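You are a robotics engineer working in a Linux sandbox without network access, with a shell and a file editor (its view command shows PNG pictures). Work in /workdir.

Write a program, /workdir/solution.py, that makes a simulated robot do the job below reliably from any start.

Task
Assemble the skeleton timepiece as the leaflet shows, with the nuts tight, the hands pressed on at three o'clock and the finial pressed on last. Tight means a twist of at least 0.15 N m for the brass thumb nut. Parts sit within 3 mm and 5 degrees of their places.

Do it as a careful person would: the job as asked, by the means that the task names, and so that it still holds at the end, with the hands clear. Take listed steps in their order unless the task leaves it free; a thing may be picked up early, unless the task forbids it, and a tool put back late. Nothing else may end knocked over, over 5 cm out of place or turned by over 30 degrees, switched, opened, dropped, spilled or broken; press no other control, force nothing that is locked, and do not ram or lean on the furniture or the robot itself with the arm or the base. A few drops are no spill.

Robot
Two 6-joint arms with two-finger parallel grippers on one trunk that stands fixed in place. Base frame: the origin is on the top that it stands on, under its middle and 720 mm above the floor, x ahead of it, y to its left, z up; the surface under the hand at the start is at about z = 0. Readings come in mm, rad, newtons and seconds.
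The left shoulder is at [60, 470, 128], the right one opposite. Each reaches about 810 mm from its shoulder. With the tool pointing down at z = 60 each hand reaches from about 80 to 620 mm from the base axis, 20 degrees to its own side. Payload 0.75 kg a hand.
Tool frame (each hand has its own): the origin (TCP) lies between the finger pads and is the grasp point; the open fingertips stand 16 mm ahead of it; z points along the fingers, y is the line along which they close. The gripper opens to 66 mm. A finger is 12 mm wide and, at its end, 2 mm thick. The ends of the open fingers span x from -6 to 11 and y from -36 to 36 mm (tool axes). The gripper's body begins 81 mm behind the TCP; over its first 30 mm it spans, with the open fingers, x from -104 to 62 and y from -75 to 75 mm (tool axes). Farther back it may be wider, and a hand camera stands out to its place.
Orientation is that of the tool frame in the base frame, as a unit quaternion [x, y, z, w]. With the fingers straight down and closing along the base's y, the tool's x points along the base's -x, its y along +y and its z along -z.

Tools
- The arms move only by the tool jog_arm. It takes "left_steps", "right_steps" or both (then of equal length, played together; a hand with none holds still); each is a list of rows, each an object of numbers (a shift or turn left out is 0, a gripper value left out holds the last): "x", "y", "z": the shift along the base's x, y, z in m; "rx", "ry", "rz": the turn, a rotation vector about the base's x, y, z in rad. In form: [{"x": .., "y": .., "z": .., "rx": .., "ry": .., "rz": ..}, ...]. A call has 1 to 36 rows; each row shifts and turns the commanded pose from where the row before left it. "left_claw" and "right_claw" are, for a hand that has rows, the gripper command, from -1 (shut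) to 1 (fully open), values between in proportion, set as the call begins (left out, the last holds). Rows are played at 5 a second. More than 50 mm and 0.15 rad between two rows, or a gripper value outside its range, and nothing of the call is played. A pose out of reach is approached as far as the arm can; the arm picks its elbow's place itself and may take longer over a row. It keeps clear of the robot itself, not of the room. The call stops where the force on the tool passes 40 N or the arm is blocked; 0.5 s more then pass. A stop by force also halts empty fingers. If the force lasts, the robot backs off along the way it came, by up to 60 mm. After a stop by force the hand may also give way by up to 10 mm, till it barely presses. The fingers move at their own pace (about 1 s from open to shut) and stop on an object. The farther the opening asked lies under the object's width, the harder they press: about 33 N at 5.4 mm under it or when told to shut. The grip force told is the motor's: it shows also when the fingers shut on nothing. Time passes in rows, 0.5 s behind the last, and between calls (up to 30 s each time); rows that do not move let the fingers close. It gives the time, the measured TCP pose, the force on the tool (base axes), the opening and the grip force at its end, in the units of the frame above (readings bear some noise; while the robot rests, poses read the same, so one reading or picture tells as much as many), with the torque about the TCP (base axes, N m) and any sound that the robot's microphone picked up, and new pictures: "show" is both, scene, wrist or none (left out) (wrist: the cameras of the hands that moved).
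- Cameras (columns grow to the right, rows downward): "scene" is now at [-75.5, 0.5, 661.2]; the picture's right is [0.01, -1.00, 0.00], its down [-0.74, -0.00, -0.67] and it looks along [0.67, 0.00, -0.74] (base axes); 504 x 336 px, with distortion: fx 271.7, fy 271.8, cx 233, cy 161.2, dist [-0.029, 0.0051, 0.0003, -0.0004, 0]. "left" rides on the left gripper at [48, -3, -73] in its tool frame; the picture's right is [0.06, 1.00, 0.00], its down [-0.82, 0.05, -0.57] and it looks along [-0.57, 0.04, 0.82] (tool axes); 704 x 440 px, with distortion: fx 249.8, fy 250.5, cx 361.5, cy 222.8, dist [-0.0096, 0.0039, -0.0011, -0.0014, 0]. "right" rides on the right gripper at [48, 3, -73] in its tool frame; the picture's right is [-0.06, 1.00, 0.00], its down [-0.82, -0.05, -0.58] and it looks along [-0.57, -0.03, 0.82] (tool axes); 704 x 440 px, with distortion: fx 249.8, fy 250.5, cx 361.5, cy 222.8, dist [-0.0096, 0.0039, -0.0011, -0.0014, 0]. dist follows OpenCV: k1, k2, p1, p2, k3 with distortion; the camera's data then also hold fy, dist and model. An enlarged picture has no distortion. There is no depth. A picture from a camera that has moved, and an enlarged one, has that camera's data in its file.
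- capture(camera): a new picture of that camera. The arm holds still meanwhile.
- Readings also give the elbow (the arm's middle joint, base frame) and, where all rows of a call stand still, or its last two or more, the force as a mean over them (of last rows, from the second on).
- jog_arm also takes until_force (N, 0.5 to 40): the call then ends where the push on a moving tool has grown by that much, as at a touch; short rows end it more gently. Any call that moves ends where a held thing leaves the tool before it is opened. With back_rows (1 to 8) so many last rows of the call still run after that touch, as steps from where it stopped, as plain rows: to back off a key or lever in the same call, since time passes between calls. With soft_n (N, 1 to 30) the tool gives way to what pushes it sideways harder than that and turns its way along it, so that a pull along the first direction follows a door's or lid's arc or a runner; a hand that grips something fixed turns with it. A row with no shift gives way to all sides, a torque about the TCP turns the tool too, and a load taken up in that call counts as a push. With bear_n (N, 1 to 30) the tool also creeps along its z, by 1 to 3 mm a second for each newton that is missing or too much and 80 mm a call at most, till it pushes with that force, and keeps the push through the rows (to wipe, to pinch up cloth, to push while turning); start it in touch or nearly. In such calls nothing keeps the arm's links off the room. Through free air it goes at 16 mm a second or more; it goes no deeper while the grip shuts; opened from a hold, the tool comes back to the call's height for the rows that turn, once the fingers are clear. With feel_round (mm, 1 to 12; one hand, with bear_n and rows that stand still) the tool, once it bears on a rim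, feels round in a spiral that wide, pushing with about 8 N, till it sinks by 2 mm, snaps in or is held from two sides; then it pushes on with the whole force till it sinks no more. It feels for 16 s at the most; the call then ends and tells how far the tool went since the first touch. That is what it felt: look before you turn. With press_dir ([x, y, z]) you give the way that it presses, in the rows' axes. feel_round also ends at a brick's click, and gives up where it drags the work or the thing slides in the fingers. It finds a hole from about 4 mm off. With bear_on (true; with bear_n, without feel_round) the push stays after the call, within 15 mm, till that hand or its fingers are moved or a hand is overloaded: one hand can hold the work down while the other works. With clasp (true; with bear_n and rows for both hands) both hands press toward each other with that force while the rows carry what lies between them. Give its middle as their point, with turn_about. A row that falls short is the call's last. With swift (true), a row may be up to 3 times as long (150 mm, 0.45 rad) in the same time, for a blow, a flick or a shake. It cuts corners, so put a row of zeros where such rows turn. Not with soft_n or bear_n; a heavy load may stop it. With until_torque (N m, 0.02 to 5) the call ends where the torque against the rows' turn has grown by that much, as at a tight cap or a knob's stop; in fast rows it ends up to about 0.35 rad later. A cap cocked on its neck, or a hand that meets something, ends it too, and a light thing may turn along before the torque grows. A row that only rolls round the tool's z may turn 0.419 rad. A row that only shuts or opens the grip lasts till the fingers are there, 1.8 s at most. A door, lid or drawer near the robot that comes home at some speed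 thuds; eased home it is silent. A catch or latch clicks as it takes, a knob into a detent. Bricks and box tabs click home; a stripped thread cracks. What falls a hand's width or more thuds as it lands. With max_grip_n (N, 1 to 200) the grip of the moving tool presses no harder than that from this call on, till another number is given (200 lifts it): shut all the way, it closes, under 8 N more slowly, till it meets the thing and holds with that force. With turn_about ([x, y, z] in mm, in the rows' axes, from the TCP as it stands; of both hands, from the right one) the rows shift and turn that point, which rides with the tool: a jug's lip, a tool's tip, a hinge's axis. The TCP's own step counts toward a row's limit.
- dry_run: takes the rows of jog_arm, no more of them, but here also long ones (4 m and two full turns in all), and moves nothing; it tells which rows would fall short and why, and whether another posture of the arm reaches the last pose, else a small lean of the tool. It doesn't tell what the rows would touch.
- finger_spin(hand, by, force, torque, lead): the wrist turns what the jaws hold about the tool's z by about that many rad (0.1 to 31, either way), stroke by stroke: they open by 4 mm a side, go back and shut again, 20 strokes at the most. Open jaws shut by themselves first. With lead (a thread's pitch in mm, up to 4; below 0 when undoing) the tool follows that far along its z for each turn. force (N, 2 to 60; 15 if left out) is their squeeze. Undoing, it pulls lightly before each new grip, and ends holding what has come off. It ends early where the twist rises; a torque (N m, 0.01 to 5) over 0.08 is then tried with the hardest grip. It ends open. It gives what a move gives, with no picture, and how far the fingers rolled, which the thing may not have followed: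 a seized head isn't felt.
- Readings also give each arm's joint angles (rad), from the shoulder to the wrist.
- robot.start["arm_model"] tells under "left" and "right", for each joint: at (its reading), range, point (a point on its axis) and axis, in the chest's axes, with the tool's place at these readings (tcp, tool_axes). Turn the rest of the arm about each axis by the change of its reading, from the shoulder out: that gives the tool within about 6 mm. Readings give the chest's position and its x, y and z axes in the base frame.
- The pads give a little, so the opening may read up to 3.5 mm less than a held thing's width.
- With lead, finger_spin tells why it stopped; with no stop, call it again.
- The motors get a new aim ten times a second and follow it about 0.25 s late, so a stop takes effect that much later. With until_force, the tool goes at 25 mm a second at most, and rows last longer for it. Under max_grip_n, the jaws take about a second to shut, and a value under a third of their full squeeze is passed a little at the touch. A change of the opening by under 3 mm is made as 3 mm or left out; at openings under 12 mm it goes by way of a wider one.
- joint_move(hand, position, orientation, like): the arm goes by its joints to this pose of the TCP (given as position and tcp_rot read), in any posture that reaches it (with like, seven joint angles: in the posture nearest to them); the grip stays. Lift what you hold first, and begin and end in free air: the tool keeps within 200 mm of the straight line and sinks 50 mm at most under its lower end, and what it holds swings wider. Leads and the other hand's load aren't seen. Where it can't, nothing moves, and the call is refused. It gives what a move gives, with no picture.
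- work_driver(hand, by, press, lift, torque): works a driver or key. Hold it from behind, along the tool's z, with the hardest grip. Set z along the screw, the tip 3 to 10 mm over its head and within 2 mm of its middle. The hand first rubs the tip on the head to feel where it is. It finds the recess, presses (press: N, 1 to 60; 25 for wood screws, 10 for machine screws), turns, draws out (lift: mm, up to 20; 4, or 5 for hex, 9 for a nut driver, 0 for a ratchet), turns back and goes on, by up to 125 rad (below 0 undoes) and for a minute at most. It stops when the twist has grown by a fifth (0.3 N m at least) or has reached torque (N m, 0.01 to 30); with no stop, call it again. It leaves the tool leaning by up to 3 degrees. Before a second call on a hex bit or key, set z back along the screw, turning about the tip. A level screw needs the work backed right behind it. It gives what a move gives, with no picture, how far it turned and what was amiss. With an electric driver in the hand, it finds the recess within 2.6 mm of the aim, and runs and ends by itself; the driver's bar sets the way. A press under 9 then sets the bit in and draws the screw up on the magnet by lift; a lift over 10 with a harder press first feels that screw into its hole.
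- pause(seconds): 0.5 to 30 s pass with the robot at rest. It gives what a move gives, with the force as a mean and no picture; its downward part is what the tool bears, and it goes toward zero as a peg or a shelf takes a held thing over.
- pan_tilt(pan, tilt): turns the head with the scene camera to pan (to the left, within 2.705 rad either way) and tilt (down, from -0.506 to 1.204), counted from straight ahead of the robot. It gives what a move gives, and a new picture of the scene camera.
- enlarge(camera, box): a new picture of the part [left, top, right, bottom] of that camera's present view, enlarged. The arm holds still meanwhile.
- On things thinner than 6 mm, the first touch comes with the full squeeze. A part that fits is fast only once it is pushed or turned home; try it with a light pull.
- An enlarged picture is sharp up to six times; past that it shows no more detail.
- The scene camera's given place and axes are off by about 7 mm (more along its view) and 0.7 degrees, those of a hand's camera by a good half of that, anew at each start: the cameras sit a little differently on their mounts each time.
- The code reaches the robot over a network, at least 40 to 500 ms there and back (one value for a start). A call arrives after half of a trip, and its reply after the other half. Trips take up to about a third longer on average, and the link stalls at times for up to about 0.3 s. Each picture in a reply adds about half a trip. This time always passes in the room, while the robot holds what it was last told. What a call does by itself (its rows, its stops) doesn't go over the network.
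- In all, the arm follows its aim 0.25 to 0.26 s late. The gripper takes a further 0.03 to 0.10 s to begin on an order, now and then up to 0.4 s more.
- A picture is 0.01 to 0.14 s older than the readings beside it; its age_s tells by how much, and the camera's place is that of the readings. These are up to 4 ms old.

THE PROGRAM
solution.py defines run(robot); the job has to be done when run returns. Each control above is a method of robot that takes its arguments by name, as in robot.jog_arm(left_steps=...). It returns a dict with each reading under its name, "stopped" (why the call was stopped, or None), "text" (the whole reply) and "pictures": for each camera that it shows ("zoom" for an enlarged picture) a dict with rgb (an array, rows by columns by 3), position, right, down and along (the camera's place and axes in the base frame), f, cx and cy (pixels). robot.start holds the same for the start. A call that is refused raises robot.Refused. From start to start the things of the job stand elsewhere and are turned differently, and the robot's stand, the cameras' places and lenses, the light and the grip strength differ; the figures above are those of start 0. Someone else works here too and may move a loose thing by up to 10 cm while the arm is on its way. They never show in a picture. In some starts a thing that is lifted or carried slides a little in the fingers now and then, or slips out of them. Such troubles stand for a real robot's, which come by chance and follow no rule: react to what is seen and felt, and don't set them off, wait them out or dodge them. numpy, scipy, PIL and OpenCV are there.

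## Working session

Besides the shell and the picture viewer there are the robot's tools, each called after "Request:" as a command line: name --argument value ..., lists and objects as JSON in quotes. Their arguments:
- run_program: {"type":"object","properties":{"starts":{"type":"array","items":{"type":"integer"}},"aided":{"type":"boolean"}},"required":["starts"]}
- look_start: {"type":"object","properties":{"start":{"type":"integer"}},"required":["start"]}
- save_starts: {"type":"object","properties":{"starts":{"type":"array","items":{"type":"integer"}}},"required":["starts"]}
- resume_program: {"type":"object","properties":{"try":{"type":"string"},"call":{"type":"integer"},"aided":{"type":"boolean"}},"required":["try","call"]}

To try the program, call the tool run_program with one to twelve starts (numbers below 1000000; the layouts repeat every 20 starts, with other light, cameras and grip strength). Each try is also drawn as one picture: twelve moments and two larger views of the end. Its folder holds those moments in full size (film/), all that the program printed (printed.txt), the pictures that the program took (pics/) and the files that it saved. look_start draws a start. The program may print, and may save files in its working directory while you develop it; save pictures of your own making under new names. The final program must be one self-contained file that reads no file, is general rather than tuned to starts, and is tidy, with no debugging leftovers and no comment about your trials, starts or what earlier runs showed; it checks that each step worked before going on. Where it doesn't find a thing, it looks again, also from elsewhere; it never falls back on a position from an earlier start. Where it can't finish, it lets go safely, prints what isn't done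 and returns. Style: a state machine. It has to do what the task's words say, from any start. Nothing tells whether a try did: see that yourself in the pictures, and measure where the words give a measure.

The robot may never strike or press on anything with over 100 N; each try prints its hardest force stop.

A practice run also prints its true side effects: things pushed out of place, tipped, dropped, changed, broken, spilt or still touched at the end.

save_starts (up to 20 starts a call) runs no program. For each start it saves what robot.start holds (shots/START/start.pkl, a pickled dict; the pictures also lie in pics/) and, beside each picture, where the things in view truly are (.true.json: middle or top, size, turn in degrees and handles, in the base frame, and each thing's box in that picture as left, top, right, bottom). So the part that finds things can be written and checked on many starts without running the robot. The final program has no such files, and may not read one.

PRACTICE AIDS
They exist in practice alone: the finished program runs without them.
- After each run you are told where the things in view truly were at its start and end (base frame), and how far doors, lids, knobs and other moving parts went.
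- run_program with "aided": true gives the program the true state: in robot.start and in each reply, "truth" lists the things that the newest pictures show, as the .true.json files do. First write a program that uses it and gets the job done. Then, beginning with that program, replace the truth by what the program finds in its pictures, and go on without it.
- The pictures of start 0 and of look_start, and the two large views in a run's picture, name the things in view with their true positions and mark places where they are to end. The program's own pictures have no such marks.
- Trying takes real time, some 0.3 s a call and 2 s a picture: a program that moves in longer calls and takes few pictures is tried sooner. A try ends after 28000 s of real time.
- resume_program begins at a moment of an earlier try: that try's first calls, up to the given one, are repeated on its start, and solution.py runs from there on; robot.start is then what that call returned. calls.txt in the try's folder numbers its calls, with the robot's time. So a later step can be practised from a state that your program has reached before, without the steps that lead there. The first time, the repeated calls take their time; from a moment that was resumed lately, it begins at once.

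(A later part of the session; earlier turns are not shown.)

```bash
cd /workdir; cat src/j_scout.py
```

```text
# ------------------------------------------------------- getting about, looking

# Views of the plate for the left arm (mirrored for the right): place on the plate, distance, bearing, lean.
PLATE_VIEWS = [((0, 0), 330, 0, 10), ((0, 60), 230, -50, 15), ((0, 0), 250, -70, 30), ((0, -30), 200, -20, 35),
               ((0, 60), 280, -150, 0), ((0, 40), 330, 40, 5), ((-20, 30), 170, -60, 25), ((0, 30), 260, -10, 15),
               ((0, 20), 300, -40, 5), ((0, 50), 220, 20, 20)]
CELLS = [np.array([x, side * y, 20.0]) for side in (1, -1)
         for x, y in [(200, 130), (350, 130), (500, 130), (500, 380), (350, 380), (200, 380)]]
SURE = 0.66


class Scout:
    """Moves the arms about above the bench, and keeps the scene up to date with their cameras."""

    def __init__(self, robot):
        self.arms = [Arm(robot, "left"), Arm(robot, "right")]
        self.calibration = Calibration(self.arms)
        self.scene = Scene()
        self.false_leads, self.hunches, self.examined, self.last_seen = [], [], [], {}

    @staticmethod
    def rest(arm):
        point = arm.shoulder * [1, 0.85, 0] + [220, 0, 260]
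        T = pose(point, tool_axes(arm.bearing(point), 0))
        if np.linalg.norm(arm.tool()[:3, 3] - point) > 40:
            arm.travel(T)

    def travel(self, arm, T, opening=None):
        """Takes one arm to a pose, with the other out of its way."""
        self.rest(self.arms[1 - self.arms.index(arm)])
        arm.travel(T, opening)

    def nearest_arm(self, point):
        return min(self.arms, key=lambda arm: np.linalg.norm(arm.shoulder - point))

    def view(self, arm, point, distance, bearing=0.0, lean=0.1, slant=0.17):
        """Takes the camera to where it sees a point, as nearly in the wanted way as it can."""
        X, room = hand_points(OPEN)
        ways = [(abs(extra) + 0.3 * pull + farther / 150, farther, pull, extra)
                for extra in rad(np.arange(-10, 50, 5)) for pull in (0, 0.3, 0.6, 1) for farther in (0, 20, 45, 80)]
        for _, farther, pull, extra in sorted(ways):
            T = arm.viewpoint(point, distance + farther, bearing + pull * wrap(arm.bearing(point) - bearing), lean + extra, slant)
            hand = apply(T, X)
            clear = hand[:, 2].min() > CARRY_HEIGHT and arm.crowding(T) < 10
            if clear and arm.leeway(T) > 0.15 and (self.scene.distances(hand) - room).min() > 10:
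                self.travel(arm, T, OPEN)
                return True
        return False

    # The plate

    def sight_plate(self, arm, view, reach, calibrated):
        """Looks at the plate in one way; gives its fit if it shows well."""
        (x, y), distance, bearing, lean = view
        if not self.view(arm, apply(self.scene.plate.T, [x, -arm.sign * y, 20]), distance, -arm.sign * rad(bearing), rad(lean)):
            return None
        shape = self.scene.assembly()
        fit = seek_plate(arm.picture(), arm.mat, shape, self.scene.plate.T, reach)
        if fit is None:
            return None
        picture = arm.picture(apply(fit.T, PLATE.corners))
        if calibrated:
            fit = fit_level(picture, shape, fit.T)
        else:
            fit = fit_edges([picture], shape, fit.T, np.zeros(3), stiffness(0.02, 5), (6, 4, 3, 2, 2))
        trace('sight_plate', fit.support, fit.T[:3, 3] - self.scene.plate.T[:3, 3]) if calibrated else 0  #dev
        return fit if fit.support > 0.65 else None

    def calibrate(self, arm):
        arm.find_mount()
        good = 0
        for view in PLATE_VIEWS:
            if fit := self.sight_plate(arm, view, 40 if good else 150, False):
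                self.scene.move_plate(self.calibration.learn(arm, fit))
                good += 1
            if good == 6:
                break
        if good < 3:
            raise Mishap("the plate was not made out")
        arm.gauge_friction()

    def locate_plate(self):
        """Finds the plate anew, in case it was moved."""
        seen = 0
        for view, arm in product(PLATE_VIEWS[:4], self.arms):
            if fit := self.sight_plate(arm, view, 30 if seen else 120, True):
                self.scene.move_plate(Calibration.plate_at([*fit.T[:2, 3], heading(fit.T[:3, 0])]))
                seen += 1
            if seen == 2:
                return
        raise Mishap("the plate was not made out")

    # The parts

    def missing(self, kinds):
        """Those of the kinds of which fewer parts are known than the leaflet needs."""
        known = [part.kind for part in self.scene.parts]
        return [kind for kind in kinds if known.count(kind) < sum(step.kind is kind for step in LEAFLET)]

    def accept(self, guess):
        """Notes a guessed part, unless its place is taken, it has twice proved false there, or all of its kind are mounted."""
        kind, middle = guess.kind, apply(guess.T, guess.kind.centre)
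        taken = any(np.linalg.norm(middle - part.middle) < 9 for part in self.scene.parts)
        failures = sum(part.kind is kind and np.linalg.norm(middle - part.middle) < 9 for part in self.false_leads)
        mounted = sum(part.kind is kind and part.mounted for part in self.scene.parts)
        if taken or failures > 1 or mounted == sum(step.kind is kind for step in LEAFLET):
            return False
        self.scene.add(Thing(kind, guess.T))
        return True

    def lose(self, part, place, genuine):
        """Forgets a part, which is to be sought again from some place."""
        self.scene.parts.remove(part)
        self.false_leads += [part] * (not genuine)
        if genuine or part.kind not in self.last_seen:
            self.last_seen[part.kind] = np.r_[place[:2], 20]

    def close_look(self, point, bearing):
        """A sighting of a point, or None. On the plate it is taken more steeply, and along the bridge."""
        arm, plate, slant = self.nearest_arm(point), None, 0.45
        if point[2] > PLATE_LEVEL and SHEET.distance(apply(inv(self.scene.plate.T), [*point[:2], PLATE_LEVEL])[None]) < 1:
            plate, slant, bearing = self.scene.plate.T, 0.17, arm.bearing(point) + bearing / 3
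        if not self.view(arm, point, 220, bearing, slant=slant):
            return None
        return Sighting(arm.picture(point + ring(52, 0, 8)), arm.mat, point, plate)

    def examine(self, spots, wanted, bearing):
        """Looks closely at spots (each with the picture that showed it); gives the looks that left doubt."""
        doubts = []
        for seen_in, point in spots:
            near = [other for other in self.examined if np.linalg.norm(point - other) < 12]
            near += [doubt for doubt in doubts if np.linalg.norm(point - doubt.point) < 24]
            if near or self.scene.accounts_for(seen_in, point) or not set(self.missing(wanted)) - {BRIDGE}:
                continue
            self.examined.append(point)
            sighting = self.close_look(point, bearing)
            while sighting and not self.scene.accounts_for(sighting.picture, point):
                guess = sighting.identify(KINDS, self.scene.things(), False)
                if not (guess and guess.trust > SURE and self.accept(guess)):
                    doubts.append(sighting)
                    break
        return doubts

    def resolve(self, doubts, wanted, bearing):
        """Tries the missing kinds, in any posture, on close looks that showed no part standing flat.

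        What seems to be there is looked at from another side, too.
        """
        for sighting in doubts:
            kinds = [kind for kind in self.missing(wanted) if kind is not BRIDGE]
            unknown = kinds and not self.scene.accounts_for(sighting.picture, sighting.point)
            guess = unknown and sighting.identify(kinds, self.scene.things(), True)
            if guess and guess.trust > 0.5:
                middle = apply(guess.T, guess.kind.centre)
                other = self.close_look(middle, bearing - 1.9 * np.sign(middle[1]))
                trust = other.weigh(guess, self.scene.things()) if other else guess.trust - 0.1
                trace('hunch', guess.kind.name, middle, np.degrees(angle(guess.T[:3, 2], EZ)), guess.trust, trust, _tr(_NAMES.get(guess.kind.name, guess.kind.name), middle))  #dev
                guess.trust = (guess.trust + trust) / 2
                if not (guess.trust > SURE and self.accept(guess)):
                    self.hunches.append(guess)

    def follow_hunches(self):
        """Makes do with doubtful sightings of parts that are still missing."""
        for guess in sorted(self.hunches, key=lambda guess: -guess.trust):
            if guess.trust > 0.48 and self.missing([guess.kind]):
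                self.accept(guess)

    def sweep(self, points, wanted, bearing=0.0, only_new=False):
        """Looks down on these points, then closely at what stands out there; gives the wide pictures."""
        views, doubts, faint = [], [], []
        for arm in self.arms:
            spots = []
            for point in points:
                if self.nearest_arm(point) is arm and self.view(arm, point, 330, bearing):
                    picture = arm.picture()
                    views.append((picture, arm.mat))
                    if BRIDGE in self.missing(wanted):
                        fit = seek_bridge(picture, arm.mat, pose(point), 200, self.scene.things())
                        if fit and fit.support > 0.6:
                            closer = arm.picture(apply(fit.T, ring(55, 0, 8)))
                            self.scene.add(Thing(BRIDGE, turn_bridge(closer, fit.T)))
                    spots += [(strength, picture, picture.on_level(picture.project(spot), 24)[0])
                              for spot, strength in bench_plan(picture, arm.mat).spots(self.scene.things(), 385)
                              if not only_new or self.scene.aside(spot[None])[1] > 4]
            doubts += self.examine([spot[1:] for spot in spots if spot[0] > 0.6], wanted, bearing)
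            faint += [spot for spot in spots if spot[0] <= 0.6]
        self.resolve(doubts, wanted, bearing)
        faint = [spot[1:] for spot in sorted(faint, key=lambda spot: -spot[0]) if not self.scene.accounts_for(*spot[1:])]
        self.resolve(self.examine(faint[:2 + len(points) // 3], wanted, bearing), wanted, bearing)
        return views

    def sweep_plate(self, wanted, bearing):
        """Looks for what has fallen on the plate: from both ends and steeply, so as to see past the bridge."""
        plate = self.scene.plate.T
        for arm in self.arms:
            point = apply(plate, [15, -arm.sign * 65, 0])
            if self.missing(wanted) and self.view(arm, point, 260, arm.bearing(point) + bearing / 2):
                picture = arm.picture(apply(plate, SHEET.corners))
                plan = Plan(picture, arm.mat, plate[:3, 3], 150, BENCH_DENSITY, plate)
                spots = islice(plan.spots([Thing(POSTS, plate)] + self.scene.parts, 385), 2)
                spots = [(picture, picture.on_level(picture.project(spot), PLATE_LEVEL + 12)[0]) for spot, _ in spots]
                self.resolve(self.examine(spots, wanted, bearing), wanted, bearing)

    def survey(self):
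        self.hunches, self.examined = [], []
        views = self.sweep(CELLS, KINDS + [BRIDGE])
        self.follow_hunches()
        self.scene.map_clutter(views)

    def search(self, kind, attempt):
        """Looks for a part where it was last seen, then ever farther from there.

        The first time, what lay there from the start is passed over; later it is all seen from other sides.
        """
        self.hunches, self.examined = [], []
        place, known, bearing = self.last_seen.get(kind), len(self.scene.parts), (0, 0.8, -0.8)[attempt % 3]
        cells = CELLS + [plate := self.scene.plate.middle]
        for cell in cells if place is None else [place] + sorted(cells, key=lambda cell: np.linalg.norm(cell - place)):
            if cell is plate:
                self.sweep_plate([kind], bearing)
            else:
                self.sweep([cell], [kind], bearing, place is not None and attempt % 3 == 0)
            if any(part.kind is kind for part in self.scene.parts[known:]):
                return True
        self.follow_hunches()
        return False
```

```bash
cd /workdir; cat src/k_handle.py
```

```text
# ----------------------------------------------------------- handling a part

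SEATED = 2.2


def surroundings(T, kind, margin):
    """Points round a part, for an enlarged picture to take in."""
    return (apply(T, kind.corners)[:, None] + margin * np.vstack([np.eye(3), -np.eye(3)])).reshape(-1, 3)


class Handling:
    """One arm carrying out one planned move of a part."""

    def __init__(self, scout, move):
        self.scout, self.scene = scout, scout.scene
        self.arm, self.part, self.kind, self.hold, self.goal = move.arm, move.part, move.part.kind, move.hold, move.goal
        self.part.T = self.part.T @ move.flip
        self.grip = self.planned_grip = move.grip
        self.final = move.final
        self.genuine = self.holding = self.on_post = self.engaged = self.tight = self.arm.snapped = False
        self.origin, self.plate, self.clearance = None, self.scene.plate, 0

    def aloft(self, T, height=CARRY_HEIGHT):
        """A pose of the tool, raised till neither it nor the part could meet anything."""
        lowest = min(apply(T @ inv(self.grip), self.kind.corners)[:, 2].min(), apply(T, TIP)[2])
        return raised(T, max(height - lowest, 0))

    # Taking up

    def find_part(self, reach):
        """Finds the lying part anew, from where the hand is."""
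        part = self.part
        picture = self.arm.picture(surroundings(part.T, self.kind, reach + 4))
        flat = abs(part.T[2, 2]) > 0.999
        screens = self.scene.screens(part.middle, 60, part)
        fit = refine(picture, self.kind, part.T, screens, reach, 0.01 if flat else 0.06, reach / 2, 0.7)
        fit = turn_pointed(picture, self.kind, fit, screens)
        trace('find', fit.support, fit.T[:3, 3], fit.T[:3, 3] - part.T[:3, 3], np.degrees(angle(fit.T[:3, 2], EZ))); mark((self.kind, fit.T))  #dev
        if fit.support < 0.45 * self.kind.plainness:
            return False
        part.T = turn_dial(picture, self.kind, fit.T)
        return True

    def backed(self, T, lift):
        """A pose of the tool, so many mm higher. From a tipped wheel it backs out along the fingers, to clear the disc."""
        return T @ pose(EZ * lift / min(T[2, 2], -0.45)) if self.kind.sprawling and abs(self.part.T[2, 2]) < 0.94 else raised(T, lift)

    def approach(self, grip=None):
        """Brings the open fingers over the part, finding it anew on the way; tells whether the grip still suits it."""
        arm, part = self.arm, self.part
        self.grip = self.planned_grip if grip is None else grip
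        tip = apply(part.T @ self.grip, TIP)[2]
        self.clearance = lift = apply(part.T, self.kind.corners)[:, 2].max() + 8 - tip
        self.scout.travel(arm, self.aloft(self.backed(part.T @ self.grip, lift)), self.hold.opening)
        for higher, reach in (max(80 - tip, 40) - lift, 14), (0, 4):
            arm.glide(raised(self.backed(part.T @ self.grip, lift), higher))
            pointing = part.T[:3, 0]
            if not self.find_part(reach):
                raise Mishap("it is not where it was")
            if self.kind.keyed and not self.on_post and angle(part.T[:3, 0], pointing) > rad(17):
                return False
        self.genuine = True
        return True

    def close_in(self):
        for lift, tolerance in (self.clearance - 3, 1.5), (2, 1.5), (0, 1.1):
            self.home_in(lift, tolerance)

    def home_in(self, lift, tolerance):
        """Steers the pads to so many mm above their place on the part."""
        arm, T = self.arm, self.backed(self.part.T @ self.grip, lift)
        high = 0
        for gain in (1, 0.7, 0.6, 0.6, 0):
            miss = apply(arm.tool(), PAD) - apply(T, PAD)
            aside, high = np.hypot(*miss[:2]), (high + 1) * (miss[2] > 3)
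            trace('  reach', lift, gain, miss, arm.load()) if gain < 0.65 else 0  #dev
            if aside < tolerance and abs(miss[2]) < max(tolerance, 1.1 + lift / 2):
                return
            if high and arm.load() > 10 or high > 2 and gain == 0 and lift < 3:
                raise Mishap("the fingers were stopped on their way down")
            if 0 < gain < 1 and aside < tolerance + 0.5 and abs(miss[2]) > 2:
                arm.sink(0.75 * miss[2], PAD)
            elif gain:
                arm.steer(T, PAD, 0.4 + lift / 6, gain)
        if aside > 5:
            raise Mishap("the fingers could not be brought round it")

    def shut(self, max_grip_n=200):
        arm = self.arm
        held = inv(arm.tool()) @ self.part.T
        arm.set_fingers(0, max_grip_n=max_grip_n)
        trace('shut', arm.opening, self.hold.width, (inv(self.part.T @ self.grip) @ arm.tool())[:3, 3], arm.force)  #dev
        if not self.hold.least < arm.opening < self.hold.width + 2.5:
            self.genuine = False
            raise Mishap("the fingers did not close on the part")
        self.grip = inv(pose(-EY * apply(held @ self.grip, PAD)[1]) @ held)
        self.holding = True

    def lift(self):
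        arm, self.origin = self.arm, (self.part.T, self.arm.tool())
        arm.follow(arm.line(arm.tool(), raised(arm.tool(), 30), 12) + arm.line(raised(arm.tool(), 30), self.aloft(arm.tool())))
        self.look_at_held()
        self.check_grip()

    def look_at_held(self):
        self.see_held(self.arm.picture(surroundings(self.arm.tool() @ inv(self.grip), self.kind, 10)))

    def see_held(self, picture, screens=()):
        """Finds how the part sits in the fingers. Unless it is plainly as it was, it is sought more widely."""
        tool = self.arm.tool()
        T, pad = tool @ inv(self.grip), apply(tool, PAD)
        axis, closing, away = T[:3, 2], tool[:3, 1], unit(pad - picture.eye)
        axes, rolls, fits = square_up(np.c_[cross(closing, axis), closing, axis]), self.kind in POINTED, []
        for spread in (1, 3):
            prior = stiffness([0.03, 0.05 * spread, 0.04 * spread ** rolls], [1.5 * spread, 1, 1.5 * spread], axes)
            steps = np.arange(-spread, spread + 1)
            guesses = [moved(T, np.r_[0.06 * i * closing + 0.09 * k * axis, 1.8 * j * away], pad)
                       for i, j, k in product(steps, steps, steps if rolls else [0]) if abs(i) + abs(j) + abs(k) <= 2 * spread]
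            fit = seek_edges(picture, self.kind.solids, guesses, apply(self.grip, PAD), prior, 2 * spread, screens, 2 * spread, T)
            fits.append((fit.support - 0.04 * spread, fit))
            if fit.support > 0.72 * self.kind.plainness:
                break
        fit = max(fits, key=lambda item: item[0])[1]
        change = inv(tool) @ fit.T @ inv(T) @ tool  #dev
        trace('held', fit.support, 'pad', apply(change, PAD) - PAD, 'turn', np.degrees(rotvec(change)), 'opening', self.arm.opening) if fit.support < 0.7 or np.abs(apply(change, PAD) - PAD).max() > 0.5 or np.abs(rotvec(change)).max() > 0.02 else 0; mark((self.kind, fit.T))  #dev
        if fit.support < 0.44 * self.kind.plainness or self.arm.opening < self.hold.least:
            raise Mishap("the part is not seen in the fingers")
        self.part.T = turn_dial(picture, self.kind, fit.T)
        self.grip = inv(self.part.T) @ tool

    def awkwardness(self, goal):
        """How much harder it is to put the part at a goal as it is held now than as it was meant to be held."""
        poses = goal @ np.array([self.grip, self.planned_grip])
        now, planned = pose_costs(self.arm, self.scene, poses, self.hold.width, 15, self.part)
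        return now - planned

    def check_grip(self):
        now, planned = self.grip, self.planned_grip
        turned = np.linalg.norm(rotvec(now @ inv(planned))) if self.kind.keyed else angle(now[2, :3], planned[2, :3])
        slid = turned > rad(8) or np.linalg.norm(apply(now, PAD) - apply(planned, PAD)) > 5
        trace('slid', np.degrees(angle(now[2, :3], planned[2, :3])), apply(now, PAD) - apply(planned, PAD), self.awkwardness(self.goal)) if slid else 0  #dev
        if slid and self.awkwardness(self.goal) > 20:
            raise Mishap("the part has slid too far in the fingers")

    # Putting on a post

    def over(self, step, gap):
        """The tool's pose that holds the part's mouth so far above the post's tip."""
        return pose(self.bias) @ self.goal @ pose(EZ * (step.travel + gap)) @ self.grip

    def see_plate(self, picture):
        before = self.plate.T
        if not self.plate.update(picture, [(self.kind.solids, self.part.T)]):
            raise Mishap("the plate is not where it was")
        self.goal = self.plate.T @ inv(before) @ self.goal

    def sight(self, step, span=50):
        """Sees plate and part in one picture, and notes where the part's mouth is from the post's tip."""
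        arm = self.arm
        self.part.T = arm.tool() @ inv(self.grip)
        posts = apply(self.plate.T, [step.tip, self.plate.tip])
        picture = arm.picture(np.vstack([posts[0] + ring(span, -25, 8), posts[1] + ring(20, 0, 8),
                                         apply(self.part.T, np.vstack([step.mouth + ring(30, 15, 8), self.kind.corners]))]))
        self.see_held(picture, [(self.plate.shape, self.plate.T)])
        self.see_plate(picture)
        self.measure(step)
        trace('offset', self.offset, 'tilt', np.degrees(rotvec(inv(self.goal) @ self.part.T)), arm.force)  #dev

    def measure(self, step):
        self.offset = apply(inv(self.plate.T), apply(self.part.T, step.mouth) - self.bias) - step.tip

    def astray(self, aside=np.zeros(3)):
        """How far the mouth is out of line with the post, or with a place beside it."""
        return np.hypot(*(self.offset - aside @ self.plate.T[:3, :3])[:2])

    def track(self, step):
        """Begins to follow the plate, from where the scene has it."""
        self.goal = self.scene.plate.T @ inv(self.plate.T) @ self.goal
        self.plate, self.bias = Tracker(self.arm, self.scene.assembly(), self.scene.plate.T, step.tip), np.zeros(3)

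    def align(self, step):
        arm = self.arm
        self.track(step)
        self.scout.travel(arm, self.aloft(self.over(step, 25)))
        arm.glide(self.over(step, 22))
        self.sight(step, 200)
        arm.glide(self.over(step, 7), 8)
        self.sight(step)

    def hover(self, step, mouths, aside):
        """Brings the mouth into line with the post, a little above it. A part that is on another post is not lifted."""
        lowest = -np.inf if self.engaged else 1.5
        for tolerance, gain in zip((0.5, 0.6, 0.7, 0.8, 1, 1.2, 1.5), (1, 0.7, 0.6, 0.6, 0.6, 0.6, 0.6)):
            if not lowest < self.offset[2] < 11:
                self.arm.sink(self.offset[2] - 6, PAD)
            elif self.astray(aside) > max(tolerance + 0.3 * self.engaged, np.linalg.norm(aside) / 3.5):
                self.arm.steer(pose(aside) @ self.over(step, np.clip(self.offset[2], lowest + 2.5, 8)), mouths, 2.5, gain)
            else:
                return
            self.sight(step)
        if self.astray(aside) > 5:
            raise Mishap("the part could not be brought into line")

    def tap(self, step, mouths, aside):
        self.check_grip()
        self.hover(step, mouths, aside)
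        self.arm.sink(self.offset[2] + max(9, step.bite + 5), PAD)
        self.sight(step)

    def back_off(self, step, trust):
        """Lifts the part off the post's tip. Where it was stopped tells how deep in the picture the tip truly is."""
        ray = apply(self.plate.T, step.tip) - self.arm.camera()[:3, 3]
        if abs(self.offset[2]) < 4.5:
            self.bias = self.bias + trust * self.offset[2] * ray / ray[2]
        trace('blocked; bias', self.bias)  #dev
        self.arm.sink(-17, PAD, True)
        self.sight(step)

    def engage(self, step, mouths):
        """Taps the part onto the tip of a post. One that goes on only a little way first feels how high the tip is."""
        if step.bite < 3:
            self.tap(step, mouths, 4.3 * self.arm.tool()[:3, 1] * [1, 1, 0])
            if abs(self.offset[2]) > 4.5:
                raise Mishap("the post's tip was not felt where it is seen")
            self.back_off(step, 1)
        for aside in np.vstack([np.zeros((3, 3)), ring(1.3, 0, 4)]):
            self.tap(step, mouths, aside)
            if self.offset[2] > -step.bite:
                trace('stir')  #dev
                self.arm.rub(0.9)
                self.sight(step)
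            if self.offset[2] < -step.bite and self.astray() < 5.5:
                return
            self.back_off(step, 0.7 * (step.bite > 3))
        raise Mishap("the part did not go on its post")

    def slide_down(self, step, gap):
        arm = self.arm
        arm.follow(arm.line(arm.tool(arm.due), self.over(step, gap), 6), touching=True)
        self.sight(step)

    def insert(self, step):
        """Gets the part onto its post. The bridge goes onto the tall pin first, and down it till it is just over the studs."""
        self.on_post = True
        self.engage(step, [apply(inv(self.grip), step.mouth)])
        if self.kind is BRIDGE:
            self.slide_down(BRIDGE_END, 6)
            if angle(self.part.T[:3, 2], EZ) > rad(6):
                raise Mishap("the bridge hangs on the tall pin")
        self.engaged = True

    def meet_studs(self):
        """Lines the bridge up with the studs, and works it over their tips."""
        arm = self.arm
        self.measure(BRIDGE_END)
        for radius in (0, 1, 1.5, 2, 1.5, 2.5):
            if self.offset[2] < -BRIDGE_END.bite:
                return
            if radius:
                arm.relax()
            self.hover(BRIDGE_END, apply(inv(self.grip), [BRIDGE_MIDDLE.mouth, BRIDGE_END.mouth]), np.zeros(3))
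            arm.sink(max(self.offset[2], 0) + 9, PAD)
            if radius:
                arm.wiggle(radius, radius / 110)
            self.sight(BRIDGE_END)

    def gap(self):
        """How far the held part, or the higher end of the bridge, is above its seat."""
        ends = np.outer([-1, 1], BRIDGE_END.mouth) * (self.kind is BRIDGE)
        return apply(inv(pose(self.bias) @ self.goal) @ self.part.T, ends)[:, 2].max()

    def work_down(self, step, gap, slack):
        """Rubs a part that hangs on its post, as on the step at the foot of a thread, till it drops; tells whether it has."""
        for size in (1.3, 1.7, 1, 2, 1.5):
            if self.gap() < step.travel + gap + slack:
                break
            trace('hang', self.gap(), 'rub')  #dev
            self.arm.rub(size)
            self.slide_down(step, gap)
        return self.gap() < step.travel + gap + slack

    def seat(self, step):
        """Slides the part down to its seat."""
        if self.kind is BRIDGE:
            self.meet_studs()
        elif self.kind in (STEM, PILLAR) and self.offset[2] > -13:
            self.slide_down(step, -19)
            if not self.work_down(step, -19, 6):
                raise Mishap("the part hangs on its stud")
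        elif self.kind.keyed and self.gap() > 9:
            self.slide_down(step, 8 - step.travel)
            self.point(step)
        self.slide_down(step, (1.5 if step.fixing == "PRESS" else 0.5) - step.travel)
        if self.astray() > 5.5:
            self.engaged = False
            raise Mishap("the part has gone down beside its post")
        self.point(step)
        if self.gap() > 3:
            self.arm.sink(3, PAD, True)
            self.sight(step)
        self.work_down(step, -step.travel, 3)

    def misturn(self, step):
        """How far the held part is turned on its post and, if it is to be pressed on, cocked; zero where that is slight."""
        pressed, keyed = step.fixing == "PRESS", self.kind.keyed and self.kind is not BRIDGE
        error = rotvec(self.arm.tool() @ inv(self.grip) @ inv(self.goal)) * [pressed, pressed, keyed]
        return error * (np.abs(error) > rad([4.5, 4.5, 1.2]))

    def point(self, step):
        """Turns the held part on its post till it is straight. A clock hand is looked at closely for that."""
        arm = self.arm
        for _ in range(4):
            if self.kind in (HOUR, MINUTE):
                self.grip = turn(-EZ * rotvec(inv(self.part.T) @ self.see_seated(step).T)[2]) @ self.grip
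            if arm.snapped or not self.misturn(step).any():
                return
            T = moved(arm.tool(arm.due), np.r_[-0.85 * self.misturn(step), 0, 0, 0], apply(self.goal, step.mouth))
            arm.follow([arm.joints(arm.reachable(T))] * 2, touching=True)
            self.sight(step)

    def bear_down(self, step, point):
        """Presses harder each time, till the part snaps home, the fingers slide or the arm can do no more.

        The finial cocks easily, so it is worked round under the load.
        """
        arm = self.arm
        top = apply(arm.tool(), point)[2]
        with suppress(Mishap):
            for _ in range(12):
                if arm.snapped or apply(arm.tool(), point)[2] < top - 6 or arm.load() > 22:
                    return
                arm.push(5 if arm.load() < 2 else 3, point)
                trace('  push', _, 'sunk', top - apply(arm.tool(), point)[2], 'load', arm.load(), arm.force, _tr(_NAMES[self.kind.name]))  #dev
                if self.kind is FINIAL and arm.load() > 6 and not arm.snapped:
                    arm.stir()
                    trace('  stirred', 'sunk', top - apply(arm.tool(), point)[2], 'load', arm.load(), arm.force, _tr(_NAMES[self.kind.name]))  #dev
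                if self.holding and not arm.snapped and (self.misturn(step).any() or apply(arm.tool(), point)[2] < top - 4):
                    self.sight(step)
                    self.point(step)

    def press(self, step):
        self.seat(step)
        self.bear_down(step, apply(inv(self.grip), step.mouth))

    def tamp(self, step):
        """Presses on top of the free part with the fingertips, which straddle the pin if that stands out."""
        arm = self.arm
        self.withdraw()
        leans = rad([0, 10, 20, 30])
        grips = np.array([pose(EZ * (self.kind.height + 3), tool_axes(0, lean)) @ pose(-TIP - EX * min(20 * lean, 4)) for lean in leans])
        grips = (SPINS[:, None] @ grips).reshape(-1, 4, 4)
        costs = pose_costs(arm, self.scene, self.goal @ grips, self.hold.opening, 40, self.part) + 20 * np.tile(leans, len(SPINS))
        costs += 4 * np.linalg.norm(grips[:, :3, 0] - self.planned_grip[:3, 0], axis=1)
        self.approach(grips[costs.argmin()])
        self.close_in()
        corner = apply(inv(self.grip), EZ * (self.kind.height + 3))
        arm.set_fingers(0 if self.kind is FINIAL else 4.8)
        arm.sink(apply(inv(self.part.T) @ arm.tool(), corner)[2] - self.kind.height + 1, corner)
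        trace('tamp', np.degrees(angle(self.grip[:3, 2], -EZ)), apply(inv(self.part.T) @ arm.tool(), corner), _tr(_NAMES[self.kind.name]))  #dev
        self.bear_down(step, corner)
        arm.relax()
        arm.sink(-8, corner)
        arm.set_fingers(self.hold.opening)

    def let_go(self):
        arm = self.arm
        with suppress(Mishap):
            arm.relax()
        arm.set_fingers(min(OPEN, self.hold.width + 8), max_grip_n=200)
        self.holding = False
        arm.glide(self.backed(arm.tool(), 25), 12)

    def see_seated(self, step):
        """Finds how high the part sits on its post and which way it points; gives its fit."""
        picture = self.arm.picture(surroundings(self.goal, self.kind, 25))
        self.part.T = self.part.T if self.holding else self.goal
        self.see_plate(picture)
        post, keyed = apply(self.plate.T, step.tip), self.kind in POINTED
        guesses = [moved(self.goal, np.r_[EZ * yaw, EZ * height], post)
                   for height in np.arange(-2, 21 if self.kind is BRIDGE else 15, 2) for yaw in np.arange(-3 * keyed, 3 * keyed + 1) * 0.09]
        prior, screens = stiffness([0.02, 0.02, 0.1], [1, 1, 3]), [(self.plate.shape, self.plate.T)]
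        fit = seek_edges(picture, self.kind.solids, guesses, self.kind.centre, prior, 1.5, screens, 4)
        if keyed:
            guesses = [fit.T @ turn(EZ * yaw) for yaw in np.arange(-10, 11) * 0.035]
            fit = max((fit_edges([picture], self.kind.solids, T, self.kind.centre, prior, (3, 2, 2), screens) for T in guesses),
                      key=lambda fit: fit.support - 0.5 * paleness(picture, self.kind, fit.T, screens))
            fit = turn_pointed(picture, self.kind, fit, screens)
        fit.T = turn_dial(picture, self.kind, fit.T)
        trace('check', fit.support, (inv(self.goal) @ fit.T)[:3, 3], np.degrees(rotvec(inv(self.goal) @ fit.T)), _tr(_NAMES.get(self.kind.name, self.kind.name), self.goal[:3, 3])); mark((self.kind, fit.T))  #dev
        return fit

    def inspect(self, step, near):
        """How far the free part is above its seat, and how far it points aside.

        It is seen from where the hand is, if that is near, else from the side.
        """
        looks = []
        for bearing in [None] * (near and self.kind is not BRIDGE) + [0, 0.7 * self.arm.sign]:
            if bearing is not None:
                self.withdraw()
                self.scout.view(self.arm, apply(self.goal, self.kind.centre), 215, bearing, rad(30), rad(20))
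            fit = self.see_seated(step)
            error, support = inv(self.goal) @ fit.T, fit.support / self.kind.plainness
            gap, askew = error[2, 3], abs(rotvec(error)[2]) * self.kind.keyed
            doubtful = gap > SEATED or askew > rad(4)
            looks.append((support - 0.15 * doubtful, fit.T, gap, askew))
            if support > 0.5 and (not doubtful or bearing is not None):
                break
        merit, self.part.T, gap, askew = max(looks, key=lambda look: look[0])
        if merit < 0.33:
            self.on_post = False
            raise Mishap("the part is not seen on its post")
        return gap, askew

    def take_again(self, step):
        """Takes hold of the part on its post. One that points aside may need another grip."""
        self.withdraw()
        if self.kind in POINTED:
            move = Planner(self.arm, self.scene, self.part, self.part.T).to_seat(step)
            if move.cost < NEVER:
                self.hold, self.planned_grip = move.hold, move.grip
        self.approach()
        self.close_in()
        self.shut()
        self.sight(step)

    def plate_has_strayed(self):
        posts = [[*post, STUD_TOP] for post in STUDS]
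        return np.linalg.norm(apply(self.plate.T, posts) - apply(self.scene.plate.T, posts), axis=1).max() > 6

    # Putting on the bench

    def lay_down(self):
        arm = self.arm
        self.scout.travel(arm, self.aloft(self.goal @ self.grip))
        arm.glide(raised(self.goal @ self.grip, 25))
        with suppress(Mishap):
            self.look_at_held()
        arm.steer(raised(self.goal @ self.grip, 8), PAD)
        with suppress(Mishap):
            arm.steer(raised(self.goal @ self.grip, -2), PAD)
        self.part.T = self.goal
        self.let_go()

    def put_back(self):
        """Sets the part down where it was taken: as it lay or, if it has slid too far for that, with the hand as it was."""
        self.withdraw()
        if self.arm.opening < self.hold.least:
            raise Mishap("the part has left the fingers")
        self.on_post = False
        with suppress(Mishap):
            self.look_at_held()
        self.goal, tool = self.origin
        if self.awkwardness(self.goal) > 20:
            ground, lowest = (apply(T, self.kind.corners)[:, 2].min() for T in (self.goal, tool @ inv(self.grip)))
            self.goal = raised(tool @ inv(self.grip), max(ground - lowest, 0))
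        self.lay_down()

    def withdraw(self):
        """Lifts the hand straight up, clear of everything."""
        arm = self.arm
        for height in (CARRY_HEIGHT, CARRY_HEIGHT - 15, CARRY_HEIGHT - 30):
            T = self.aloft(arm.tool(), height) if self.holding else raised(arm.tool(), max(height - apply(arm.tool(), TIP)[2], 0))
            if arm.leeway(T) > 0:
                break
        arm.glide(T)
```

```bash
cd /workdir; cat src/l_fasten.py src/z_job.py
```

```text
# ------------------------------------------------------- screwing, pressing

THREAD_PITCH, FREE_TURNS = 1.0, 5.8
RESISTING, TIGHT = 0.12, 0.2


def plan_strokes(arms, scene, part, seat):
    """The move with the longest strokes on a nut, and the spins of one stroke (clockwise)."""
    best = (-NEVER,)
    for arm, pitch in product(arms, rad([0, 10, 20, 30, 40])):
        hold = Hold(NUT, NUT.bands[0], pitch, 9)
        poses = seat @ SPINS @ hold.T
        able = (pose_costs(arm, scene, poses, hold.opening, 40, part) < 12) & (arm.leeway(poses) > 0.17)
        able &= np.abs(arm.joints(poses)[:, 5]) < 2.6
        for first in np.flatnonzero(able):
            spins = (first - np.arange(len(SPINS))) % len(SPINS)
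            spins = spins[:able[spins].argmin()]
            best = max(best, (len(spins) - 9 * pitch, arm, hold, SPINS[spins]), key=lambda plan: plan[0])
    if best[0] < 0:
        raise Mishap("found no way to turn it")
    _, arm, hold, spins = best
    trace('strokes', arm.side, np.degrees(hold.pitch), len(spins))  #dev
    return Move(0, arm, part, hold, np.eye(4), spins[0] @ hold.T, seat), spins


class Screwing(Handling):
    """Runs a nut that stands on its stud down, stroke by stroke, and tightens it."""

    def __init__(self, scout, part, step):
        seat = scout.scene.plate.T @ step.seat
        part.T = raised(seat, np.clip(part.T[2, 3] - seat[2, 3], 0, 7))
        move, self.spins = plan_strokes(scout.arms, scout.scene, part, seat)
        super().__init__(scout, move)
        self.on_post = self.engaged = True
        self.friction, self.turns, self.wrings, self.heights, self.idle = 0.1, 0, 0, [], [0.03] * 2
        self.track(step)

    def twist(self):
        """The torque in the wrist's last joint, with its friction (N m, clockwise)."""
        return -self.arm.torque @ self.arm.tool()[:3, 2]

    def stroke(self, spins, height):
        """Joint angles along a stroke, with the nut's foot at this height."""
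        path = self.arm.joints(pose([*self.part.T[:2, 3], height], self.goal[:3, :3]) @ spins @ self.hold.T)
        return list(path[(len(path) - 1) % 2::2] if self.hold.pitch == 0 else path)

    def take_hold(self, spin, max_grip_n, tolerance):
        self.grip = spin @ self.hold.T
        self.home_in(0, tolerance)
        self.shut(max_grip_n)

    def run_down(self, turns):
        """A brisk stroke with a light grip, of so many turns at most."""
        spins = self.spins[:int(turns * len(SPINS)) + 1]
        self.take_hold(spins[0], 8, 2)
        self.turns += (len(spins) - 1) / len(SPINS)
        self.arm.follow(self.stroke(spins, self.part.T[2, 3] - 2), touching=True, swift=True)
        trace('stroke', self.heights[-1] - self.goal[2, 3], 'turns', self.turns, 'twist', self.twist(), self.arm.opening, _tr('brass thumb nut', self.goal[:3, 3]))  #dev

    def wring(self):
        """A stroke in steps with a firm grip, in small ones where the nut resists; tells whether it withstands enough.

        What the twist reads while the nut runs freely does not count.
        The fingers hold best on the knurl's flats, so each such stroke begins at another spin.
        """
        arm, first, wary = self.arm, (0, 2, 1, 3)[self.wrings % 4], self.wrings > 0
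        self.take_hold(self.spins[first], 26, 1.1)
        self.wrings += 1
        room, twists = 2 * np.pi * (len(self.spins) - 1 - first) / len(SPINS), [0, 0]
        while room > 0.1 and sum(twist > RESISTING for twist in twists) < 9:
            step = 0.02 if max(twists[-2:]) > RESISTING else 0.03 if wary and len(twists) < 5 else 0.19
            T = moved(arm.tool(arm.due), np.r_[-EZ * step, 0, 0, 0], self.part.middle)
            arm.follow([arm.joints(T)] * 2, touching=True)
            room -= step
            twists.append((self.twist() - self.friction) / np.cos(self.hold.pitch))
            trace('  wring', twists[-1], 'step', step, arm.force, arm.opening, _tr('brass thumb nut', self.goal[:3, 3]))  #dev
            if arm.opening < self.hold.least + 1.5:
                break
            if twists[-1] < RESISTING:
                self.idle.append(twists[-1])
            if min(twists[-3:]) > RESISTING and np.mean(twists[-3:]) > TIGHT + np.clip(np.median(self.idle), 0, 0.04):
                return True
        return False

    def turn_back(self):
        """Opens the fingers and takes them back to where a stroke begins; that shows the wrist's friction, too."""
        arm = self.arm
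        with suppress(Mishap):
            arm.set_fingers(self.hold.opening)
        self.holding = False
        back = self.stroke(self.spins, max(self.part.T[2, 3] - 0.5, self.goal[2, 3] - 2))[::-1]
        back = back[np.abs(np.array(back)[:, 5] - arm.q[5]).argmin():]
        arm.follow(back, swift=True)
        if len(back) > 2:
            self.friction += 0.3 * (np.clip(-self.twist(), 0.05, 0.2) - self.friction)

    def tighten(self):
        """The turns so far are counted, and checked against how far the nut has sunk."""
        self.approach()
        self.close_in()
        for _ in range(14 * len(SPINS) // len(self.spins)):
            if not self.find_part(4):
                raise Mishap("the nut is not seen on its stud")
            self.heights.append(self.part.T[2, 3])
            left = FREE_TURNS - min(self.turns, (max(self.heights[:2]) - self.heights[-1]) / THREAD_PITCH + 1)
            with suppress(Mishap):
                if left > 0.2 and not self.wrings:
                    self.run_down(left)
                elif self.wring():
                    self.tight = True
                    return
            self.turn_back()
        raise Mishap("it did not get tight")
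# --------------------------------------------------------------------- job

MAX_MISHAPS, MAX_SEARCHES, MAX_RELAYS, MAX_REGRIPS = 8, 5, 8, 4


class State(Enum):
    CALIBRATE = auto()
    SURVEY = auto()
    CHOOSE = auto()
    LOCATE = auto()
    SEARCH = auto()
    PICK = auto()
    RELAY = auto()
    PUT_BACK = auto()
    LEAVE = auto()
    ALIGN = auto()
    INSERT = auto()
    SEAT = auto()
    SCREW = auto()
    PRESS = auto()
    TAMP = auto()
    CHECK = auto()
    REGRIP = auto()
    RECOVER = auto()
    FINISH = auto()
    DONE = auto()


class Job:
    """The state machine. The method of each state does its work and gives the next state."""

    def __init__(self, robot):
        self.scout = Scout(robot)
        self.scene = self.scout.scene
        self.done = self.mishaps = self.searches = self.relays = self.regrips = 0
        self.handling, self.plate_in_doubt, self.faults = None, False, []

    def run(self, state=State.CALIBRATE):
        while state is not State.DONE:
            try:
                state = getattr(self, state.name.lower())()
            except (Mishap, ArithmeticError, ValueError, cv2.error) as mishap:
                trace('!!', _tb.format_exc()[-700:]) if not isinstance(mishap, Mishap) else 0  #dev
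                print(f"step {self.done + 1}, {state.name.lower()}: {mishap}")
                if self.done >= FRAGILE: return  #dev
                self.mishaps += 1
                self.plate_in_doubt |= state in (State.ALIGN, State.INSERT, State.SEAT, State.SCREW, State.PRESS, State.TAMP, State.CHECK)
                if self.mishaps > MAX_MISHAPS + 3:
                    state = State.FINISH
                elif state not in (State.CALIBRATE, State.SURVEY):
                    state = State.RECOVER

    @property
    def step(self):
        return LEAFLET[self.done]

    def calibrate(self):
        for arm in self.scout.arms:
            self.scout.rest(arm)
        for arm in self.scout.arms:
            self.scout.calibrate(arm)
        return State.SURVEY

    def survey(self):
        self.scout.survey()
        trace('missing', [kind.name for kind in self.scout.missing(KINDS + [BRIDGE])], len(self.scene.parts))  #dev
        return State.CHOOSE

    def choose(self):
        if self.done == STOP: return State.DONE  #dev
        if self.done == len(LEAFLET) or self.mishaps > MAX_MISHAPS or self.relays > MAX_RELAYS:
            return State.FINISH
        if self.plate_in_doubt:
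            return State.LOCATE
        if self.handling:
            return State.CHECK
        parts = [part for part in self.scene.parts if part.kind is self.step.kind and not part.mounted]
        if not parts:
            return State.SEARCH
        move = cheapest(plan_move(self.scout.arms, self.scene, part, self.step, self.relays) for part in parts)
        if move.cost >= NEVER:
            self.scout.lose(move.part, move.part.middle, False)
            raise Mishap("found no way to take it")
        trace('==', self.step.kind.name, move.arm.side, 'final' if move.final else 'relay', 'cost', move.cost, 'pitch', round(np.degrees(move.hold.pitch)), 'h', apply(move.hold.T, PAD)[2], 'from', move.part.middle, round(np.degrees(angle(move.part.T[:3, 2], EZ))), 'to', move.goal[:3, 3], round(np.degrees(angle(move.goal[:3, 2], EZ))))  #dev
        self.handling = Handling(self.scout, move)
        return State.PICK

    def locate(self):
        self.scout.locate_plate()
        self.plate_in_doubt = False
        return State.CHOOSE

    def search(self):
        if self.searches > MAX_SEARCHES:
            return State.FINISH
        if not self.scout.search(self.step.kind, self.searches):
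            self.searches += 1
        return State.CHOOSE

    def pick(self):
        handling = self.handling
        self.scene.tried_grips.append(handling.part.T @ handling.grip)
        if not handling.approach():
            return State.LEAVE
        handling.close_in()
        handling.shut()
        handling.lift()
        return State.ALIGN if handling.final else State.RELAY

    def relay(self):
        self.handling.lay_down()
        return State.LEAVE

    def put_back(self):
        self.handling.put_back()
        return State.LEAVE

    def leave(self):
        """Leaves a part on the bench. If it was laid down other than upright, it may have rolled, and is sought anew."""
        handling, part = self.handling, self.handling.part
        handling.withdraw()
        if handling.origin and part.T[2, 2] < 0.99:
            self.scout.lose(part, part.middle, True)
        self.handling, self.relays = None, self.relays + 1
        return State.CHOOSE

    def align(self):
        self.handling.align(self.step)
        return State.INSERT

    def insert(self):
        self.handling.insert(self.step)
        return State[self.step.fixing]

    def seat(self):
        self.handling.seat(self.step)
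        return State.CHECK

    def screw(self):
        if self.handling.holding:
            self.handling.let_go()
        self.handling.withdraw()
        if not isinstance(self.handling, Screwing):
            self.handling = Screwing(self.scout, self.handling.part, self.step)
        self.handling.tighten()
        return State.CHECK

    def press(self):
        self.handling.press(self.step)
        return State.CHECK

    def tamp(self):
        self.handling.tamp(self.step)
        return State.CHECK

    def check(self):
        """Lets go and looks. A part that is not as it should be is worked on again, unless it is fast."""
        handling, near, name = self.handling, self.handling.holding, self.step.kind.name
        if near:
            handling.let_go()
        else:
            handling.track(self.step)
        gap, askew = handling.inspect(self.step, near)
        handling.engaged = True
        fixed = {"SEAT": True, "SCREW": handling.tight, "PRESS": handling.arm.snapped}[self.step.fixing]
        if self.step.fixing != "SEAT" and fixed:
            self.faults += [f"the {name} is fast, but sits badly"] * bool(askew > rad(8) or gap > 3.5)
        elif gap > SEATED or askew > rad(3) or not fixed:
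            self.regrips += 1
            if self.regrips <= MAX_REGRIPS:
                tampable = self.step.fixing == "PRESS" and gap < 5 and askew < rad(2.5)
                return State.TAMP if tampable and self.regrips % 2 else State.REGRIP
            if gap > 3:
                return State.FINISH
            self.faults.append(f"the {name} may be loose or point aside")
        handling.part.T, handling.part.mounted = self.scene.plate.T @ inv(handling.plate.T) @ handling.goal, True
        self.plate_in_doubt = handling.plate_has_strayed()
        self.done += 1
        self.mishaps = self.searches = self.relays = self.regrips = 0
        self.handling, self.scene.tried_grips = None, []
        handling.withdraw()
        return State.CHOOSE

    def regrip(self):
        """Takes hold again of a part that sits badly on its post."""
        if self.step.kind is not NUT:
            self.handling.take_again(self.step)
        return State[self.step.fixing]

    def recover(self):
        """Frees the hand. A part that may be on its post stays there, one that is merely held is put back, any other is sought anew."""
        handling = self.handling
        if handling:
            arm = handling.arm
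            place = apply(arm.tool(), TIP) if handling.holding else handling.part.middle
            handling.holding &= arm.opening > handling.hold.least
            if handling.holding and not handling.engaged:
                return State.PUT_BACK
            if handling.holding:
                handling.let_go()
            else:
                arm.set_fingers(handling.hold.opening)
                arm.glide(handling.backed(arm.tool(), 25))
            handling.withdraw()
            if not handling.on_post:
                self.scout.lose(handling.part, place, handling.genuine)
                self.handling = None
        return State.CHOOSE

    def finish(self):
        for arm in self.scout.arms:
            with suppress(Mishap):
                arm.set_fingers(OPEN)
                arm.glide(raised(arm.tool(), max(CARRY_HEIGHT - apply(arm.tool(), TIP)[2], 0)))
            with suppress(Mishap):
                self.scout.rest(arm)
        if self.faults or self.done < len(LEAFLET):
            print("not done:", ", ".join(self.faults + [step.kind.name for step in LEAFLET[self.done:]]))
        return State.DONE


def run(robot):
    Job(robot).run()
```

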